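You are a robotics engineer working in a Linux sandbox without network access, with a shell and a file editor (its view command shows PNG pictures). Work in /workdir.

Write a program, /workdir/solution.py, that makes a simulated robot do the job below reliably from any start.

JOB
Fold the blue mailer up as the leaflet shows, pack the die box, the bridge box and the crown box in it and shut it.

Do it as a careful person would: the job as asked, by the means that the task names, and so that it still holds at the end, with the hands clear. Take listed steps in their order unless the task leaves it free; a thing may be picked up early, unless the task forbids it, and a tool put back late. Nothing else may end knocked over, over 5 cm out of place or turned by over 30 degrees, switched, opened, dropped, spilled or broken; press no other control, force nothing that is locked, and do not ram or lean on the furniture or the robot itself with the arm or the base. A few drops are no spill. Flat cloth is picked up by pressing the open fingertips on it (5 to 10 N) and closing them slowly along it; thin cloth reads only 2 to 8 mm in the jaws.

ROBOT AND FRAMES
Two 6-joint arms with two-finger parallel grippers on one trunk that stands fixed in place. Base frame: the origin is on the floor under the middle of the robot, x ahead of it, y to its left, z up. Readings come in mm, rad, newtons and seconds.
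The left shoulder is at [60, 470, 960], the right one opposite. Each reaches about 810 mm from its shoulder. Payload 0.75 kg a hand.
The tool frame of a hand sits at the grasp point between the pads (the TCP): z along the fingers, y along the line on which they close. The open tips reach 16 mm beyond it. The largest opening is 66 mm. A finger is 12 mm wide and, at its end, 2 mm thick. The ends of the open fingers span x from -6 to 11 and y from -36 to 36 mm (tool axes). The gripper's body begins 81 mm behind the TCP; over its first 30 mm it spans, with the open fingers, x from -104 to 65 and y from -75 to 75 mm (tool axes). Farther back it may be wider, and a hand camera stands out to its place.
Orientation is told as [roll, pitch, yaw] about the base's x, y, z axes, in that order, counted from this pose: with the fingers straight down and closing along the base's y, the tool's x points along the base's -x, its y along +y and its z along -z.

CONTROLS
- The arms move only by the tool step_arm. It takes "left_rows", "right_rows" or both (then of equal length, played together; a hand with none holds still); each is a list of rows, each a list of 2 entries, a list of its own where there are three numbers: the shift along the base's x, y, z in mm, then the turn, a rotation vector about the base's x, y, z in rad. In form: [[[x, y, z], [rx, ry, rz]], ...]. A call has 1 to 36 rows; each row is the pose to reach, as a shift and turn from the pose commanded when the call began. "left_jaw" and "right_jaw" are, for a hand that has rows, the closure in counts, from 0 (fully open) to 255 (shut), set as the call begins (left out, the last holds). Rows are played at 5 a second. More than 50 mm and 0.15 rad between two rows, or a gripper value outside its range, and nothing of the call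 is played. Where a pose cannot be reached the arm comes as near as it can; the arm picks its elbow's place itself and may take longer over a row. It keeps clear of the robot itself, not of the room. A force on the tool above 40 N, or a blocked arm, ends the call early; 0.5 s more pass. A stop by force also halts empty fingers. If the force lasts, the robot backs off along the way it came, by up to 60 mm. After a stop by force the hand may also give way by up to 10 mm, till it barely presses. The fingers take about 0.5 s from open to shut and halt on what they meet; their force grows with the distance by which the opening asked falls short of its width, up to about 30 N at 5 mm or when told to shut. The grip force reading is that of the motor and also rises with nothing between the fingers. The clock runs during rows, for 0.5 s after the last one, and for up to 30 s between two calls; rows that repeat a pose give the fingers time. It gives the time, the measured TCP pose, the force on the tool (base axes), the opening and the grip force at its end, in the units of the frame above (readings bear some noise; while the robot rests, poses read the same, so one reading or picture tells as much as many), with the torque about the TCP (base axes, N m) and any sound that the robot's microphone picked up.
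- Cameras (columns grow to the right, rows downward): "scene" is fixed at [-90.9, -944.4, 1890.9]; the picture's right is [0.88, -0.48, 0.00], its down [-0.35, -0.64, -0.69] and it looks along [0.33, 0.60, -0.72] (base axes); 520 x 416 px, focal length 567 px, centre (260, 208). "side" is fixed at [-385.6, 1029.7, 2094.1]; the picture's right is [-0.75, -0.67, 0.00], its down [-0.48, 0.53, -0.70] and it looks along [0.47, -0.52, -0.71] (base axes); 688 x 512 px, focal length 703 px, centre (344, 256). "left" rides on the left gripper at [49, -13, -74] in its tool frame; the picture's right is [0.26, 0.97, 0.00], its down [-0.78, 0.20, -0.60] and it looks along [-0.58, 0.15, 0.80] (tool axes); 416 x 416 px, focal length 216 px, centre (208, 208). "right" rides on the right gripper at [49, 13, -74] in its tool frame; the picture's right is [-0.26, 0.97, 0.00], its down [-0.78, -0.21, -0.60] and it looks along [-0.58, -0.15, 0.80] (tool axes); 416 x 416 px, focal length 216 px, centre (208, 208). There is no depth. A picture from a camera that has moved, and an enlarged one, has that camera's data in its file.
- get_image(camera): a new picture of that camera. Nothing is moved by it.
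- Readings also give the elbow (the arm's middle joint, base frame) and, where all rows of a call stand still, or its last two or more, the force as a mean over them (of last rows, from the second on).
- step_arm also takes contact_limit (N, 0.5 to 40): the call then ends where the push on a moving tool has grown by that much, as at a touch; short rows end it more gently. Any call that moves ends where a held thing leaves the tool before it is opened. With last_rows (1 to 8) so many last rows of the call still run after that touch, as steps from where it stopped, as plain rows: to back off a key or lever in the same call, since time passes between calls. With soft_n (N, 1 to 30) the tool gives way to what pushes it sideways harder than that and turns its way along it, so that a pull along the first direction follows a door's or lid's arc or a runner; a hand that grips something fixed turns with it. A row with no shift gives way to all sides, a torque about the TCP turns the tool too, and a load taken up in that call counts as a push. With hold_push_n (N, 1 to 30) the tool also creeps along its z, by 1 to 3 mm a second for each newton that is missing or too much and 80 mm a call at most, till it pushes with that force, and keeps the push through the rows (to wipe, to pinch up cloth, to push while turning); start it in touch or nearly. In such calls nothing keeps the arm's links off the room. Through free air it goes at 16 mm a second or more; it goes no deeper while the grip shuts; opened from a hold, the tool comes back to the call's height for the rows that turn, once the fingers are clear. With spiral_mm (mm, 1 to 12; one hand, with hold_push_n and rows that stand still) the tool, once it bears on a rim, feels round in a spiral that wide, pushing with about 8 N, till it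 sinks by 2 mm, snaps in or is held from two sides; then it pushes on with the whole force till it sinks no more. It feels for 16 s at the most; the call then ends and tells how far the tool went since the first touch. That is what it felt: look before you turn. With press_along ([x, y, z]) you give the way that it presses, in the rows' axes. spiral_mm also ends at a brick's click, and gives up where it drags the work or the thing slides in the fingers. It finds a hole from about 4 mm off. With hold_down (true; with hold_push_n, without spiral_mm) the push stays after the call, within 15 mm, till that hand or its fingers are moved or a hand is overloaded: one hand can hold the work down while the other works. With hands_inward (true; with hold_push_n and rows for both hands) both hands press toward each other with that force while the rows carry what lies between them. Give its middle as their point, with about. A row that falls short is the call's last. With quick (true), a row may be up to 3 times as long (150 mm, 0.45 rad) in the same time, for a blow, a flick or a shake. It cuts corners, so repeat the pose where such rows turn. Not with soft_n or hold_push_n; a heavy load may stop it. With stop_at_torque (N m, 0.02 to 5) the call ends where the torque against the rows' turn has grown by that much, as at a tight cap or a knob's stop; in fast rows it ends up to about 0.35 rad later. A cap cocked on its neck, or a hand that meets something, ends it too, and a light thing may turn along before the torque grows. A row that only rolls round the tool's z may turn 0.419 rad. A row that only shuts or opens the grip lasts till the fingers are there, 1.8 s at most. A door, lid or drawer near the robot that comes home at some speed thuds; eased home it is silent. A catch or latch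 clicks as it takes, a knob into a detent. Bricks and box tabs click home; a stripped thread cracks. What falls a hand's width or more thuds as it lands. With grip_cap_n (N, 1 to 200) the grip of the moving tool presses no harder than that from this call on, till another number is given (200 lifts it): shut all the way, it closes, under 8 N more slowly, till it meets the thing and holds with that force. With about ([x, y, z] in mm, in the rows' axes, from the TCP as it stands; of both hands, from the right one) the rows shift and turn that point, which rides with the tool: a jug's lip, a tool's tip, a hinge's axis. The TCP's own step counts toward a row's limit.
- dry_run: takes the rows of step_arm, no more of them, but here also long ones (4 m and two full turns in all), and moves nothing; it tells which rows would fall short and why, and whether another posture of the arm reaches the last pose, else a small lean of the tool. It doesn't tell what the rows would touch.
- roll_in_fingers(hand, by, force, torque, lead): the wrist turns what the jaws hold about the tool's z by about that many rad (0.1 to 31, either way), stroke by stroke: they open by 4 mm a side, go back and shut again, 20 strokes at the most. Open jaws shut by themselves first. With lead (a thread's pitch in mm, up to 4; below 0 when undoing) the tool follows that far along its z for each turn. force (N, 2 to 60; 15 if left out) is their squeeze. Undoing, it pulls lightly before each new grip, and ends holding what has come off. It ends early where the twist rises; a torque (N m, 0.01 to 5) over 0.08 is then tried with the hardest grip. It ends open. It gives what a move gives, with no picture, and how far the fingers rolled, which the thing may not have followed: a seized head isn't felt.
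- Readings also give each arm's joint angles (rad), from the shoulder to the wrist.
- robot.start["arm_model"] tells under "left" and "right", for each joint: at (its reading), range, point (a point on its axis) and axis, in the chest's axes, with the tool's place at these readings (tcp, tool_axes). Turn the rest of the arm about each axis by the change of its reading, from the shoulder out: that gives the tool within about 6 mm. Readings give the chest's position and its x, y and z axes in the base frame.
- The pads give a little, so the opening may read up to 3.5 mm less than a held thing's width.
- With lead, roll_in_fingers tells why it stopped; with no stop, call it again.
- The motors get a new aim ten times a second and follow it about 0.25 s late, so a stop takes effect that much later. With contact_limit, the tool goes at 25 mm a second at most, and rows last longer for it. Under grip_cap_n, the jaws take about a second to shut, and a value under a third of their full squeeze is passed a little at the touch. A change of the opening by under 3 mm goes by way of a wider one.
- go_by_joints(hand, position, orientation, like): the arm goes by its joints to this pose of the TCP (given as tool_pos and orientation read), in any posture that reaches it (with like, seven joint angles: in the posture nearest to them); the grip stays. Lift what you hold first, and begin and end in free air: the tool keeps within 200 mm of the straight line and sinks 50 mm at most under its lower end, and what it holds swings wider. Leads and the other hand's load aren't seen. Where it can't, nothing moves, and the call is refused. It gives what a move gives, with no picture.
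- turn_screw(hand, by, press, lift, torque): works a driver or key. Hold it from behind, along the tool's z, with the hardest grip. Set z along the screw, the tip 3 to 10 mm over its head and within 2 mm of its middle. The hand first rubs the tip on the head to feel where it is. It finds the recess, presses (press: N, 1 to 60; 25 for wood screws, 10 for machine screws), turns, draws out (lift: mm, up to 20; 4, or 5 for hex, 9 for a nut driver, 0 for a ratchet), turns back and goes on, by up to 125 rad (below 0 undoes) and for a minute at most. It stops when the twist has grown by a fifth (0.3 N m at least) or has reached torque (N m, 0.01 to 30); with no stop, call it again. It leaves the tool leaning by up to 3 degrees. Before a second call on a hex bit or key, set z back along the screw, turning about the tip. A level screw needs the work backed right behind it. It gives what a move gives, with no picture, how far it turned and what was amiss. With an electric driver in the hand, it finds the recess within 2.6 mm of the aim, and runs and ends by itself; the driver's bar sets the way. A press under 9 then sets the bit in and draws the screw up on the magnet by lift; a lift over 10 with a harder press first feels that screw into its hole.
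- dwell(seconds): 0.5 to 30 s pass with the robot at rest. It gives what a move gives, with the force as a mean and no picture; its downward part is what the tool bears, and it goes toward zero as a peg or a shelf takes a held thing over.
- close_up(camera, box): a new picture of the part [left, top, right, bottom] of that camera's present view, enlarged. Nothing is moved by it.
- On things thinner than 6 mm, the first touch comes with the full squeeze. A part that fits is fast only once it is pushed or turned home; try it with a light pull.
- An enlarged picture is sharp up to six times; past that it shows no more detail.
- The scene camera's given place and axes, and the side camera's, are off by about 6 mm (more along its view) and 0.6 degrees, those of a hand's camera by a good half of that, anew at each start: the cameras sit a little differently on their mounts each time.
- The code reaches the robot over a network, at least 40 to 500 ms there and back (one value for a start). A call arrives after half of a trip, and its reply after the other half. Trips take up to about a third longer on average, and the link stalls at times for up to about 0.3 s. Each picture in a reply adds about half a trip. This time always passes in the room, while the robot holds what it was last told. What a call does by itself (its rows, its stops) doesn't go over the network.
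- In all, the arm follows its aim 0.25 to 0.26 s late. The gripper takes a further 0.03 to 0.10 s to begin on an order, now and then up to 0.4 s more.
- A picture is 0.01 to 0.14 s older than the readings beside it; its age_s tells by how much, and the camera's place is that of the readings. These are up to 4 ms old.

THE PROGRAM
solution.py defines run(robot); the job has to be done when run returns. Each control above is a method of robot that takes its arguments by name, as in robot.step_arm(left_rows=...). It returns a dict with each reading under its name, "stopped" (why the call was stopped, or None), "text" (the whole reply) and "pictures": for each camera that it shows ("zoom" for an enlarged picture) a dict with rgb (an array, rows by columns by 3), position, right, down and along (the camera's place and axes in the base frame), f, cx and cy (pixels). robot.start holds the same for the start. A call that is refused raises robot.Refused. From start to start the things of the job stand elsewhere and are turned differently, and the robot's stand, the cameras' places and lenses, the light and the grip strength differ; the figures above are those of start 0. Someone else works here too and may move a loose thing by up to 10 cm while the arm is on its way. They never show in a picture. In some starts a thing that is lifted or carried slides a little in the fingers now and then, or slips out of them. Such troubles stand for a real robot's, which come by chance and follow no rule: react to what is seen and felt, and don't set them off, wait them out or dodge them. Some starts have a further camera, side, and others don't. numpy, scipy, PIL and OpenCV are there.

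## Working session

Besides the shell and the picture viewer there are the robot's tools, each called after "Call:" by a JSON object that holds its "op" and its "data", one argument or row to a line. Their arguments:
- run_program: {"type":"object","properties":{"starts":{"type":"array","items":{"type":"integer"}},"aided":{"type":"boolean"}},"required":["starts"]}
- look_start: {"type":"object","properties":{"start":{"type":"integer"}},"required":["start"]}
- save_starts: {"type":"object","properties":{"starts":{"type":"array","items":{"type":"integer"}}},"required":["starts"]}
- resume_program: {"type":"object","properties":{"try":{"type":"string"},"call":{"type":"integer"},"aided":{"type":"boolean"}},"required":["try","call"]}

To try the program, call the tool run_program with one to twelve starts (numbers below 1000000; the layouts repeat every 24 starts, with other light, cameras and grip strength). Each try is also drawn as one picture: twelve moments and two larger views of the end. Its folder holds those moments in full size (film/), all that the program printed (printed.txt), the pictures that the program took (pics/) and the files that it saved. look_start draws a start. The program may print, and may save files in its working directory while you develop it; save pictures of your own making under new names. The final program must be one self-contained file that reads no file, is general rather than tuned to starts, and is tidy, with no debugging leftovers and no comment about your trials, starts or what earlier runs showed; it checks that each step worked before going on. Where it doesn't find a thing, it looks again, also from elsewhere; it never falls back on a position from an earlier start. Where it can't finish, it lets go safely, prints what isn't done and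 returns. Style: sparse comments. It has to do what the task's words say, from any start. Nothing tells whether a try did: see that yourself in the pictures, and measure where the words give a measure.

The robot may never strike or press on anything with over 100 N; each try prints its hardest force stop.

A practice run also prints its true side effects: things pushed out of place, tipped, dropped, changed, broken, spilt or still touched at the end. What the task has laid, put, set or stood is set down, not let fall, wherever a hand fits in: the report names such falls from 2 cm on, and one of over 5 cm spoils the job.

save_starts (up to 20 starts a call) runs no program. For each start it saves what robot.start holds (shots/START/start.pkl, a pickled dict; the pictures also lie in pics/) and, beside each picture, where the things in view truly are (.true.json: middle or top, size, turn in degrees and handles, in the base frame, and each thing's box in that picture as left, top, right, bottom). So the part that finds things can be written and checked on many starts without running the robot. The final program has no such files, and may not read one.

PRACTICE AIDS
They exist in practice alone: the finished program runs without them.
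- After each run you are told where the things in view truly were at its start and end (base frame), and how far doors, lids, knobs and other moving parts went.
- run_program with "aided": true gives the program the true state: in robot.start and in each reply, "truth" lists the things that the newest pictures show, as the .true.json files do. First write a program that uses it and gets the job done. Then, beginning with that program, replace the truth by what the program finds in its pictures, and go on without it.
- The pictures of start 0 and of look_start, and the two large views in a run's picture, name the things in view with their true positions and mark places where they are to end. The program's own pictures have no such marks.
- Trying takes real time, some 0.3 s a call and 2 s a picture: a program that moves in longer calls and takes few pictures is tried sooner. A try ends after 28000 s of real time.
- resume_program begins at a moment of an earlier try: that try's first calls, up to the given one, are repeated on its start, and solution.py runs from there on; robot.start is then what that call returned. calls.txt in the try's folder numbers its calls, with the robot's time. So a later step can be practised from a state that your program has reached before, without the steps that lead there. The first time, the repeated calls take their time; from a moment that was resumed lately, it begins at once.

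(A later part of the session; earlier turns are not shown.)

```bash
cd /workdir; ls; wc -l src/*.py; cat src/job.py
```

```text
a.txt
b.txt
cal16.pkl
cal22.pkl
cal4.pkl
dbg.py
dev.py
f1.py
feas.py
feas2.py
fing.pkl
fmap.py
geo1.py
job_before_flip_cleanup.py
job_hug.py
layouts.pkl
layouts.png
m.png
m1.txt
m2.txt
mk.py
mock.py
mock0.txt
mock1.txt
mock10.txt
mock11.txt
mock12.txt
mock13.txt
mock14.txt
mock15.txt
mock16.txt
mock17.txt
mock18.txt
mock19.txt
mock2.txt
mock20.txt
mock21.txt
mock22.txt
mock23.txt
mock3.txt
mock4.txt
mock5.txt
mock6.txt
mock7.txt
mock8.txt
mock9.txt
mockall.py
mont.py
o.png
o1.txt
pics
rect.py
runs
shots
solution.py
src
start0
t1.py
t10.py
t11.py
t12.py
t13.py
t14.py
t15.py
t16.py
t17.py
t18.py
t19.py
t2.py
t20.py
t21.py
t3.py
t30.py
t31.py
t32.py
t33.py
t34.py
t35.py
t36.py
t37.py
t38.py
t39.py
t4.py
t40.py
t41.py
t42.py
t43.py
t44.py
t5.py
t6.py
t7.py
t8.py
t9.py
top.py
   251 src/arm.py
    90 src/boxes.py
    79 src/calib.py
    20 src/e1.py
    33 src/e10.py
    16 src/e11.py
    26 src/e12.py
    12 src/e13.py
     8 src/e14.py
    10 src/e15.py
    15 src/e16.py
    18 src/e17.py
    13 src/e18.py
    29 src/e19.py
    27 src/e2.py
     6 src/e20.py
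    35 src/e21.py
    29 src/e22.py
    35 src/e23.py
    23 src/e24.py
    27 src/e25.py
    42 src/e26.py
    27 src/e27.py
    23 src/e28.py
    14 src/e29.py
    17 src/e3.py
    15 src/e30.py
    25 src/e31.py
    17 src/e32.py
    14 src/e33.py
    26 src/e34.py
    17 src/e35.py
    15 src/e36.py
    21 src/e37.py
    12 src/e38.py
    15 src/e39.py
    32 src/e4.py
    11 src/e40.py
    19 src/e41.py
    13 src/e42.py
    15 src/e43.py
    15 src/e44.py
     7 src/e45.py
    14 src/e46.py
    19 src/e47.py
     7 src/e48.py
     9 src/e49.py
    28 src/e5.py
    21 src/e6.py
    11 src/e7.py
    29 src/e8.py
     9 src/e9.py
   119 src/eyes.py
    44 src/head.py
   670 src/job.py
   701 src/job_ctx14.py
   154 src/model.py
   145 src/pack.py
   177 src/task.py
   267 src/vision.py
   154 src/x_dev.py
    75 src/x_lib.py
  3867 total
# ---------------------------------------------------------------- reaching
def behind(p, R, push, width):
    """The hand's pose that puts the end of the rear finger, as seen along push, at p."""
    return p + R[:, 1] * np.sign(R[:, 1] @ push) * width / 2, R


def sole(R):
    """How far a fingertip's lowest corner lies under its middle."""
    return (5 * abs(R[2, 0]) + 2.2 * abs(R[2, 1])) * UP


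def leaning(arm, push, back=(0,), aside=(0,)):
    """Tool axes that close along push, with their rank: leaning back and to the left by these angles, best first."""
    level = np.cross(UP, push)
    axes = [(abs(a - back[0]) + 0.3 * abs(b - aside[0]), turn(-np.radians(a) * level) @ turn(-np.radians(b) * push)
             @ pointing(bearing(push), 90, roll)) for a in back for b in aside for roll in (90, -90)]
    return [(rank + arm.swing(R), R) for rank, R in axes]


def on_platform(p, R):
    points = hand_points(p, R, OPEN)
    return ((points[:, 0] < 205) & (points[:, 2] < 848)).any()


def flatwise(heading, roll):
    """Tool axes, in a flat panel's axes, with the fingers on both its faces."""
    return pointing(heading, 0, 90 + roll)


HOLDING = 14
ANY_SIDE = (0, 10, -10, 20, -20, 30, -30, 38, -38)


class Reacher(Watcher):
    def __init__(self, robot):
        super().__init__(robot)
        self.blocks, self.holder, self.touched, self.done, self.fast = {}, None, [], set(), {}

    def other(self, arm):
        return self.right if arm is self.left else self.left

    def hindrance(self, arm, poses, width, touch=(), alone=False, margin=4, mailer=None):
        """What is in the way of these poses, if anything. The fingers may touch the panels named."""
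        if arm.room(poses) < 0:
            return 'the joints'
        other = self.other(arm)
        others = hand_points(*other.aim, other.width)
        mailer = mailer or self.mailer
        card, raised = mailer.cloud(), mailer.cloud(touch)
        raised = raised[raised[:, 2] > TABLE + 5]
        things = np.vstack([card[:0]] + [block.top for name, block in self.blocks.items() if name not in touch])
        for p, R, *_ in poses:
            body = p + BODY @ R.T
            if body[:, 2].min() < TABLE + 8:
                return 'the table'
            if on_platform(p, R):
                return 'the platform'
            if not alone and min(body_gap(others, p, R), finger_gap(others, p, R, width)) < 22:
                return 'the other hand'
            if body_gap(card, p, R) < margin + 2 or finger_gap(raised, p, R, width) < margin:
                return 'the card'
            if min(body_gap(things, p, R), finger_gap(things, p, R, width)) < margin:
                return 'another thing'

    def over(self, arm, p, R, height):
        p = np.r_[p[:2], max(p[2], TABLE + height)]
        while arm.joints(p, R)[2] < arm.LOW[2] + 0.05:
            p = p + 5 * unit((arm.shoulder - p) * [1, 1, 0])
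        for _ in range(8):
            R = arm.pose(np.clip(arm.joints(p, R), arm.LOW + 0.03, arm.HIGH - 0.03))[1]
        return p, R

    def travel(self, arm, p, R, width, lowest=0):
        """Up, across by the lowest clear way, and down to the pose."""
        self.let_go(arm, 0)
        shares = np.linspace(0, 1, 14)
        for margin, height, straight in itertools.product((10, 2), (25, 50, 90, 130, 180, 250), (True, False)):
            a, b = (arm.joints(*self.over(arm, *end, max(height, lowest))) for end in (arm.aim, (p, R)))
            way = [arm.between(a, b, t) if straight else arm.pose(a + t * (b - a)) for t in shares]
            if not self.hindrance(arm, way, max(width, arm.width), margin=margin):
                break
        else:
            raise NoWay(f'the {arm.name} hand has no clear way')
        start, *way = way[::13] if straight else way
        if abs(width - arm.width) < 3:
            return self.move({arm: [start, *way, (p, R)]})
        self.move({arm: [start]})
        self.move({arm: [*way, (p, R)]}, jaws={arm: width})

    def let_go(self, arm, rise=30):
        p, R = arm.aim
        if arm.force.any() or rise:
            self.move({arm: [(p, R), (p + rise * unit(0.2 * UP - R[:, 2]), R)]})

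    def stand_back(self, arm):
        p = np.r_[360, self.mailer.p[1] + 270 * arm.side, TABLE + 150]
        if np.linalg.norm(arm.aim[0] - p) > 20:
            self.travel(arm, p, pointing(-60 * arm.side, 75), arm.width)

    def overlook(self, arm, turned=0):
        """Takes the open hand to where its camera has the whole mailer before it."""
        for distance, dip, heading in itertools.product((220, 270, 330), (85, 70), (75, 95, 55)):
            pose = self.viewpoint(arm, pointing(-(heading + turned) * arm.side, dip), self.mailer.at(0, 10 * arm.side, 30), distance)
            if not self.hindrance(arm, [pose], OPEN, margin=25):
                return self.travel(arm, *pose, OPEN)

    def get_clear(self, *arms):
        """After a mishap: the hands let go and draw back the way their fingers point."""
        if self.holder in arms:
            self.holder = None
        for arm in arms:
            if arm.force.any() or finger_gap(self.mailer.cloud(), arm.p, arm.R, arm.width) < 25:
                p, R = arm.p, arm.R
                self.move({arm: [(p + 2 * UP, R)]}, jaws={arm: min(OPEN, arm.width + 18)}, rest=2, grip_cap_n=200)
                self.move({arm: [self.over(arm, p - 55 * R[:, 2], R, p[2] - TABLE + 30)]}, speed=70)

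    def look(self, arm, moved=None, shift=6, spread=0.22):
        """Finds anew how the mailer lies; moved: the angles that some creases are now thought to have."""
        self.mailer = self.mailer.folded({**(moved or {}), **self.fast})
        sigma = unsure(shift, shift / 2, creases=2)
        sigma[[5 + INDEX[name] for name in moved or ()]] = spread
        sigma[[5 + INDEX[name] for name in self.fast]] = 0.01
        for turned in (0, 30, -30):
            if arm:
                self.overlook(arm, turned)
            views = [self.fixed_view(name, self.mailer.at(40, 0, 50), 260) for name in self.trusted]
            views += [self.hand_view(hand) for hand in self.arms if hand is arm or not arm]
            for lost in (False, True):
                m, seen = self.mailer.copy(), [copy.copy(view) for view in views]
                if lost:
                    m = locate(m, seen, m.yaw + np.radians(np.arange(-60, 61, 5)))[0]
                estimate(m, seen, sigma)
                self.saw(m, seen)
                if share_found(seen) > 0.4:
                    self.mailer = m
                    return m
        raise Trouble('the mailer was lost from sight')

    def press(self, arm, p, R, force=21):
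        self.travel(arm, p + 8 * UP, R, HOLDING)
        self.move({arm: [(p, R), (p, R, -force * UP)]}, speed=40)

    def stances(self, arm, spots):
        """Poses, best first, in which both fingertips press on one of these spots of the flat card."""
        options = []
        for k, spot in enumerate(spots):
            p = self.mailer.at(*spot, CARD / 2)
            if arm.force.any() and np.linalg.norm(p - arm.p) < 15:
                options.append((-9, arm.aim))
            for aside, dip, roll in itertools.product((-40, -20, 0, 20, 40), range(35, 91, 5), (0, -70, 70)):
                R = pointing(bearing(p - arm.shoulder) + aside, dip, roll)
                if arm.room([(p, R)]) > 0 and not on_platform(p - 30 * UP, R):
                    rank = 6 * k + abs(aside) / 5 + abs(dip - 65) / 3 + abs(roll) / 7
                    options.append((rank, (p + sole(R) + abs(R[2, 1]) * HOLDING / 2 * UP, R)))
        return [pose for _, pose in sorted(options, key=lambda option: option[0])
                if not self.hindrance(arm, [pose], HOLDING, alone=True)]

    def arrange(self, arm, options, plan, width, moved, spots=()):
        """Takes the best option whose plan (hand poses, the mailer's states) is clear and leaves the other hand room.

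        Unless that hand holds the mailer, it is put to press on one of the spots, or stands back if there are none."""
        other, clear, self.touched = self.other(arm), {}, moved
        stays = self.holder is other
        stances = functools.cache(lambda: [other.aim] if stays else self.stances(other, spots) if spots else [None])
        options = [option for _, option in sorted(options, key=lambda option: option[0])]

        def work(option):
            poses, states = plan(option)
            why = arm.room(poses) < 0 and 'the joints'
            for pose, m in zip(poses, states):
                why = why or self.hindrance(arm, [pose], width, moved, alone=True, mailer=m)
            self.why(why, poses)
            card = np.vstack([m.cloud() for m in states])[::2]
            return not why and (card[card[:, 2] > TABLE + 6], np.vstack([hand_points(*pose[:2], width) for pose in poses]))

        def gap(pose, card, hand):
            return min(min(body_gap(points, *pose), finger_gap(points, *pose, HOLDING)) + bonus
                       for points, bonus in ((card, 99 if stays else 18), (hand, 0)))

        for need in (35, 22):
            for k, option in enumerate(options):
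                if k not in clear:
                    clear[k] = work(option)
                for stance in stances() if clear[k] else ():
                    if stance is None:
                        if gap(other.aim, *clear[k]) < 60:
                            self.stand_back(other)
                        self.let_go(other, 30 * other.force.any())
                        return option
                    if gap(stance, *clear[k]) > need:
                        self.chosen(arm, plan(option)[0], stance, gap(stance, *clear[k]))
                        if spots and not (other.force.any() and np.allclose(stance[0], other.aim[0])):
                            if body_gap(hand_points(*arm.aim, arm.width), stance[0] + 40 * UP, stance[1]) < 70:
                                self.stand_back(arm)
                            self.press(other, *stance)
                        return option
        raise NoWay(f'the hands cannot get at the {moved[0]}')


# ---------------------------------------------------------------- folding
HANDLE = 'back_ear', 1


class Folder(Reacher):
    def unpinch(self, arm, width=30, away=30):
        if arm is self.holder:
            self.holder = None
        self.grip(arm, width)
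        p, R = arm.aim
        self.move({arm: [self.over(arm, p - away * R[:, 2], R, p[2] - TABLE + 0.8 * away)]}, speed=100)

    def release(self, arm):
        self.stand_back(self.other(arm))
        self.unpinch(arm)
        return {wall: min(84, self.mailer[wall]) for wall in ('front', 'back')}

    def take(self, arm, name, spots, headings, states, holds=(), touch=(), width=36, rolls=(0, 180)):
        """Pinches a panel at one of these spots; gives the poses that carry it through these states of the mailer.

        headings: ways that the fingers may point in the flat panel, best first."""
        def plan(option):
            spot, grasp = option
            poses = [(m.on(name, *spot), m.frames()[0][INDEX[name]] @ grasp) for m in states]
            line = spot - np.arange(80)[:, None] * grasp[:2, 2]
            depth = np.any([_inside(INDEX[n], line, 0.1) for n in (name, *touch)], 0).sum()
            edge, R = self.mailer.on(name, *line[depth - 1]), poses[0][1]
            return [(edge + k * R[:, 2], R) for k in (-9, 0.6 * depth)] + poses, [self.mailer] * 2 + states

        options = [(10 * i + 4 * k + arm.swing(plan((spot, grasp))[0][0][1]), (spot, grasp))
                   for i, spot in enumerate(spots) for k, heading in enumerate(headings)
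                   for grasp in (flatwise(heading, roll) for roll in rolls)]
        before, first, *poses = plan(self.arrange(arm, options, plan, 6, [name, *touch], holds))[0]
        self.travel(arm, *before, width)
        self.move({arm: [first, poses[0]]}, speed=70)
        self.settle(arm, within=2)
        self.grip(arm, 0)
        if arm.width < 0.7:
            raise Trouble(f'the pinch missed the {name}')
        return [(*pose, m) for pose, m in zip(poses, states)]

    def carry(self, arm, steps, speed=80):
        self.move({arm: [(p, R) for p, R, _ in steps]}, speed=speed)
        self.mailer = steps[-1][2].copy()
        self.probe_all(arm, self.mailer)

    def between(self, start, end, steps):
        """States of the mailer on the way from some crease angles to others."""
        return [self.mailer.folded({name: start.get(name, self.mailer[name]) * (1 - t) + end[name] * t for name in end})
                for t in np.linspace(0, 1, steps + 1)]

    def slide(self, m, x, y, yaw):
        """States of the mailer on the way to another place."""
        states, spin = [], (yaw - m.yaw + np.pi) % (2 * np.pi) - np.pi
        for t, up in ((0, 0), (0.05, 2), (0.5, 2), (1, 2), (1, 0)):
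            states.append(m.copy())
            states[-1].p, states[-1].R = m.p + np.r_[t * ([x, y] - m.p[:2]), up], turn(t * spin * UP) @ m.R
        return states

    def shift(self, arm, *place):
< truncated lines 419-560 >
... self.glimpse('down', arm, 'lid', 'tuck')
        p, R = poses[-1]
        self.move({arm: [(p + 10 * UP, R), (p + 150 * UP - 50 * back, R)]}, speed=100)
        self.glimpse('free', arm, 'lid', 'tuck')
        self.let_go(self.holder)
        self.stand_back(self.holder)
        self.holder = None
        return {'lid': level - 3, 'tuck': 85}

    def press_lid(self, arm):
        m = self.mailer
        R = pointing(bearing(m.p - arm.shoulder), 80)
        self.press(arm, m.at(-25, 0, WALL) + sole(R), R, 6)
        self.glimpse('press', arm, 'lid', 'tuck', 'front', 'back')
        self.let_go(arm, 40)
        self.done.add('lid pressed')
        return {'lid': 180 - m['back']}

    def raise_back(self, arm):
        """One hand raises the back wall by its ear; the other takes it over, stands it up and keeps it so."""
        other = self.other(arm)
        if self.mailer['back'] > 30:
            with contextlib.suppress(NoWay):
                self.take_back(other)
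                return self.lean_back(other, 68)
        for most, ear in itertools.product((84, 78, 72, 66), (80, 72)):
            try:
                self.carry(arm, self.take(arm, HANDLE, [(99, 116)], (-105, -115, -125, -135, -145),
                                          self.between({HANDLE: ear}, {'back': most, HANDLE: ear}, 6)))
                break
            except NoWay:
                continue
        else:
            raise NoWay('the back ear is out of reach')
        self.holder = arm
        self.glimpse('raised', arm, 'back', 'front', HANDLE)
        self.take_back(other)
        self.glimpse('taken', other, 'back', 'front', HANDLE)
        self.unpinch(arm)
        return {**self.lean_back(other, 68), HANDLE: 84}

    def take_back(self, arm):
        states = [self.mailer.folded({'back': a}) for a in (self.mailer['back'], 68, 87)]
        p, R, m = self.take(arm, 'back', [(u, -74) for u in (92, 98, 104)], (112, 118, 124, 106), states, (),
                            [('back_ear', -1), ('wing', -1)])[0]
        axes, origin = (part[INDEX['back']] for part in m.frames())
        self.holder, self.grasp = arm, ((p - origin) @ axes, axes.T @ R)

    def lean_back(self, arm, degrees):
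        """Sets the angle of the pinched back wall, and presses the mailer down by it."""
        poses = []
        for m in self.between({}, {'back': degrees}, 2)[1:]:
            axes, origin = (part[INDEX['back']] for part in m.frames())
            poses.append((origin + axes @ self.grasp[0] - UP, axes @ self.grasp[1], -6 * axes[:, 0]))
        self.move({arm: poses}, speed=50)
        return {'back': degrees}

    def overturn(self, arm, s):
        """While the other hand tips the mailer, one finger gets under a side; it pushes that up and over the ears."""
        m, other, inward = self.mailer, self.other(arm), -s * self.mailer.R[:, 1]
        inner, top, outer = ('inner', s), ('top', s), ('outer', s)
        tip, foot = turn(np.radians(7) * s * m.R[:, 0]), m.at(0, -s * HALF_V, 0)
        tipped = m.copy()
        tipped.p, tipped.R = foot + tip @ (m.p - foot), tip @ m.R
        way = [(a, 0, 0) for a in (24, 40, 57, 74, 90)] + [(90, b, 0) for b in (22, 45, 68, 88)] + [(90, 88, c) for c in (20, 40, 58)]
        states = [tipped] * 2 + [m.folded({outer: a, top: b, inner: c}) for a, b, c in way]

        def plan(R):
            along, poses = unit(R[:, 2] - m.R[:, 0] * (R[:, 2] @ m.R[:, 0])), []
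            for k, state in enumerate(states):
                edge, crease = (state.on(inner, -8, v * s, -CARD / 2) for v in (223.2, 160.25))
                p = edge + (30 if k < 4 else 22) * min(along, unit(crease - edge), key=lambda way: way @ inward)
                poses.append(behind(p + sole(R) - 12 * (k == 0) * inward, R, inward, OPEN if k < 4 else 20))
            return poses, states

        options = leaning(arm, inward, (28, 24, 20, 16), [s * -k for k in (12, 18, 6, 25, 0)])
        poses = plan(self.arrange(arm, options, plan, 20, [inner, top, outer, ('front_ear', s), ('back_ear', s)]))[0]
        (p, R), down = other.aim, other.force
        self.travel(arm, poses[0][0] - 45 * poses[0][1][:, 2], poses[0][1], OPEN)
        self.move({other: [(p, R), (foot + tip @ (p - foot) + 2 * UP, tip @ R)]}, speed=40)
        self.glimpse('tipped', arm, outer, top, inner); self.peek('tipped', keep=True, hands=[arm])
        self.move({arm: poses[:2]}, speed=60)
        self.move({arm: poses[2:4], other: [(p, R), (p, R, -12 * UP)]}, speed=50)
        self.glimpse('under', arm, outer, top, inner)
        for part in poses[4:7], poses[7:9], poses[9:11], poses[11:12], poses[12:13], poses[13:]:
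            self.move({arm: part}, speed=50, jaws={arm: 20})
            self.glimpse('over', arm, outer, top, inner)
        self.move({arm: poses[-2:3:-1] + [(poses[4][0] - 40 * inward + 20 * UP, poses[4][1])], other: [(p, R, down)]}, speed=80)
        return {outer: 45, top: 45, inner: 27}

    def shove(self, arm, s, way, reach, width, ending):
        """Plans to push a side inward with the leading fingertip, this far from the inner wall's crease.

        way: angles of the side's three creases; ending: further places of that fingertip, from the wall's foot,
        each with the hand's lean and opening."""
        m, inward = self.mailer, -s * self.mailer.R[:, 1]
        inner, top, outer = ('inner', s), ('top', s), ('outer', s)
        states = [m.folded({outer: a, top: b, inner: c}) for a, b, c in way[:1] + way]

        def lead(p, R, width=width):
            return behind(p + sole(R), R, -inward, width) if width else (p + sole(R) - 5 * inward, R)

        def tilted(R, degrees):
            return turn(np.radians(degrees) * np.cross(inward, UP)) @ R

        def plan(R):
            poses = []
            for k, state in enumerate(states):
                lean = tilted(R, np.interp(k, (2, 5), (10, 0)))
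                tip, edge = (state.on(inner, -6, v * s, -CARD / 2) for v in (160.25 + reach, 223))
                face = lean[:, 2] - 0.43 * inward
                if edge[2] > tip[2]:
                    tip = min(tip, edge + (tip[2] - edge[2]) / face[2] * face, key=lambda p: p @ inward)
                poses.append(lead(tip - (1 + 12 * (k == 0)) * inward, lean))
            poses += [lead(m.at(-6, s * (HALF_V - v), w), tilted(R, lean), opening) for v, w, lean, opening in ending]
            return poses, states + [m.folded({outer: 88, top: 45, inner: 55})] * len(ending)

        if width:
            options = leaning(arm, inward, (2, 5, 8), [s * -k for k in (12, 18, 6, 25, 0, 32)])
        else:
            options = leaning(arm, m.R[:, 0], (10, 16, 4, 22, 28), [s * k for k in (3, 8, -2)])
        poses = plan(self.arrange(arm, options, plan, width, [inner, top, outer, ('front_ear', s), ('back_ear', s)]))[0]
        self.travel(arm, *poses[0], width)
        return poses[1:]

    def crimp(self, arm, s):
        """Folds the narrow top of a side, by pressing beside its ridge while the outer wall stands at its stop."""
        m, inward = self.mailer, -s * self.mailer.R[:, 1]
        inner, top, outer = ('inner', s), ('top', s), ('outer', s)
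        way = [(m[outer] + t * (90 - m[outer]), m[top], m[inner] + 2 * t) for t in (0, 0.25, 0.5, 0.75, 1)]
        way += [(90, max(6, m[top]), 64), (90, max(10, m[top]), 76)]
        poses = self.shove(arm, s, way, 8, 0, [(v, w, 0, 0) for v, w in ((10, 72.5), (12, 71), (13.5, 68.5), (14, 66), (14, 65))])
        self.move({arm: poses[:5]}, speed=60)
        self.glimpse('up', arm, outer, top, inner)
        for pose, (push, press) in zip(poses[5:], ((1, 5), (3, 11), (6, 16), (6, 19), (3, 20), (1, 20), (0, 24))):
            self.move({arm: [(*pose, push * inward - press * UP)]}, speed=25)
            self.glimpse('crimp', arm, outer, top, inner)
        p, R = poses[-1]
        self.move({arm: [(p + 4 * UP, R), (p + 15 * UP - 15 * inward, R), (p + 30 * UP - 70 * inward, R)]}, speed=60)
        return {outer: 47, top: 48, inner: 36}

    def roll(self, arm, s):
        """Pushes a side over the ears, till the hand straddles the wall."""
        m = self.mailer
        inner, top, outer = ('inner', s), ('top', s), ('outer', s)
        way = [(m[outer] + t * (82 - m[outer]), m[top] + 6 * t, m[inner] + 6 * t) for t in (0, 0.33, 0.66, 1)]
        ending = [(35, 75, 18, OPEN), (45, 71, 18, 50), (48, 52, 11, 50), (47, 34, 6, 50), (27, 24, 0, 30), (18.5, 11, 0, 30)]
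        poses = self.shove(arm, s, way, 36, OPEN, ending)
        for part, width in ((poses[:5], OPEN), (poses[5:6], 50), (poses[6:8], 50), (poses[8:], 30)):
            self.move({arm: part}, speed=50, jaws={arm: width})
            self.glimpse('roll', arm, outer, top, inner)
        self.settle(arm)
        self.grip(arm, 17)

    def lock(self, arm, s):
        """Squeezes the straddled wall shut and slides down it, which draws the tabs into their slots."""
        self.roll(arm, s)
        names = [(k, s) for k in ('outer', 'top', 'inner')] + ['front', 'back']
        p, R = arm.aim
        self.grip(arm, 0, grip_cap_n=200)
        self.glimpse('full', arm, *names)
        self.grip(arm, 0, grip_cap_n=5)
        self.move({arm: [(p - 2 * UP, R, -13 * UP), (p - 6 * UP, R, -13 * UP)]}, speed=20, rest=1)
        self.glimpse('slid', arm, *names)
        self.move({arm: [(arm.p, R)]})
        self.grip(arm, 36, grip_cap_n=200)
        self.move({arm: [(p, R), (p - 80 * R[:, 2], R)]}, speed=80)
        self.glimpse('left', arm, *names)
        return {('outer', s): 90, ('top', s): 79, ('inner', s): 101}

    def seat(self, arm, s):
        """Presses on a side's ridge till its tabs click."""
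        m = self.mailer

        def plan(R):
            p = m.at(-6, 85 * s, WALL + 3) + sole(R)
            return [(p + 10 * UP, R), (p - 2 * UP, R)], [m, m]

        options = leaning(arm, m.R[:, 0], (10, 16, 4, 22, 28), [s * k for k in (0, 8, -8, 16, -16)])
        above, on = plan(self.arrange(arm, options, plan, 0, [(k, s) for k in ('outer', 'top', 'inner', 'front_ear', 'back_ear')]))[0]
        self.travel(arm, *above, 0)
        self.settle(arm)
        self.move({arm: [(*on, -4 * UP), (*on, -22 * UP)]}, speed=20, rest=1)
        self.glimpse('seat', arm, ('top', s), 'front', 'back')
        self.let_go(arm)
        self.done.add(('pressed', s))
        return {('top', s): 86, ('inner', s): 94}

    def arc(self, name, u, v, degrees, w=0.0):
        """Where a point of the flat blank would be with that panel's crease at this angle."""
        return self.mailer.folded({name: degrees}).on(name, u, v, w)

    def outward(self, name):
        return self.mailer.R @ np.cross(UP, AXIS[INDEX[name]])

    def family(self, name):
        return [n for n, moves in zip(NAMES, MOVES[:, INDEX[name]]) if moves]

    def flip(self, arm, name, spots, holds=(), press=23):
        """Raises a panel: one fingertip presses behind its crease, the other closes on its edge, and the hand rocks over."""
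        out, start = self.outward(name), self.mailer[name]

        def at(option, angle, away=0.0, width=OPEN):
            R = turn(np.radians(angle) * np.cross(out, UP)) @ option[0]
            pivot = self.mailer.at(*option[1], CARD / 2) + (away - OPEN) * out + max(0, -OPEN * sin(angle)) * UP
            return behind(pivot + sole(R), R, out, width)

        def plan(option):
            return ([at(option, -5, 7), at(option, option[2] / 2), at(option, option[2])],
                    [self.mailer.folded({name: start + t * option[2]}) for t in (0, 0.5, 1)])

        options = [(rank + 2 * k + 54 - most, (R, spot, most)) for rank, R in leaning(arm, -out, (2.4,), ANY_SIDE)
                   for k, spot in enumerate(spots) for most in (54, 46, 39, 33, 28)]
        option = self.arrange(arm, options, plan, OPEN, self.family(name), holds)
        most = option[2]
        print('rock', most)
        p, R = at(option, -5, 7) if start < 11 else at(option, 0, max(0, 7 - start / 4))
        self.travel(arm, p + 4 * UP, R, OPEN)
        self.settle(arm)
        if start < 11:
            self.move({arm: [(p - UP, R, -2 * UP), (p - UP - 12 * out, R, -1.5 * UP - out)]}, speed=30)
            self.mailer.p += min(0, (arm.p - p) @ out + 7) * out
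        self.move({arm: [(*at(option, 0), -3 * UP), (*at(option, 0), -press * UP)]}, speed=30)
        tilt = 0
        for _ in range(4):
            # The inner fingertip has to bear the load, with the outer one just touching the table.
            excess = -OPEN * arm.R[2, 1] * np.sign(arm.R[:, 1] @ out) - 2.5
            if excess < 0.3 and (excess > -0.3 or start >= 11):
                break
            tilt += 1.2 * np.degrees(excess / OPEN)
            self.move({arm: [(*at(option, tilt), -press * UP)]})
        self.grip(arm, 0, grip_cap_n=14)
        self.glimpse('shut', arm, name)
        least = 50 * cos(start)
        if arm.width > least:
            self.move({arm: [(*at(option, a, 0, arm.width), -force * UP) for a, force in ((4, 19), (14, 15), (most, 10))]}, speed=45)
        self.glimpse('flip', arm, name)
        held = arm.width > least
        if not held:
            self.move({arm: [(arm.p + 5 * UP, arm.R)]}, speed=50)
        self.grip(arm, OPEN, grip_cap_n=200)
        p, R = arm.aim
        self.move({arm: [(p, R), (p + 12 * out + 8 * UP, R), (p + 20 * out + 55 * UP, R)]}, speed=80)
        return {name: max(start, held * (0.55 * (most - 16) + 0.75 * start))}

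    def sweep(self, arm, name, u, v, spots, most, width=30):
        """Pushes a raised panel over by its edge with one finger behind it, and lets it come back."""
        out = self.outward(name)
        hinge = self.mailer.on(name, *np.where(AXIS[INDEX[name]][:2], (u, v), PIVOT[INDEX[name]][:2]))
        start = np.clip(22, self.mailer[name] - 10, self.mailer[name])
        gap = self.arc(name, u, v, start)[2] - TABLE - 3

        def at(R, angle, away=0.0, up=0.0):
            along = unit(R[:, 2] - np.cross(UP, out) * (R[:, 2] @ np.cross(UP, out)))
            inward = unit(hinge - self.arc(name, u, v, angle))
            depth = min(22, gap / abs(along[2]) + max(0, angle - 45) / 2)
            p = self.arc(name, u, v, angle, -CARD / 2) + depth * (along if along @ out > inward @ out else inward)
            return behind(p + sole(R) + away * out + up * UP, R, -out, width)

        def plan(R):
            angles = np.linspace(start, most, 5)
            return [at(R, a, 9 * (a == start)) for a in angles], [self.mailer.folded({name: a}) for a in angles]

        leans = (25, 30, 20, 15, 10) if start < 22 else (15, 20, 10, 25, 5)
        R = self.arrange(arm, leaning(arm, -out, leans, ANY_SIDE), plan, width, self.family(name), spots)
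        self.travel(arm, *at(R, start, 9), width)
        way = [at(R, start, 2)] + [at(R, a) for a in np.r_[np.arange(start + 8, most, 12), most, most]]
        way += [at(R, a) for a in np.linspace(most, 0.45 * most, 6)] + [at(R, 0.42 * most, 5, 35)]
        self.move({arm: way}, speed=70)
        return {name: 0.53 * most - 8}
```

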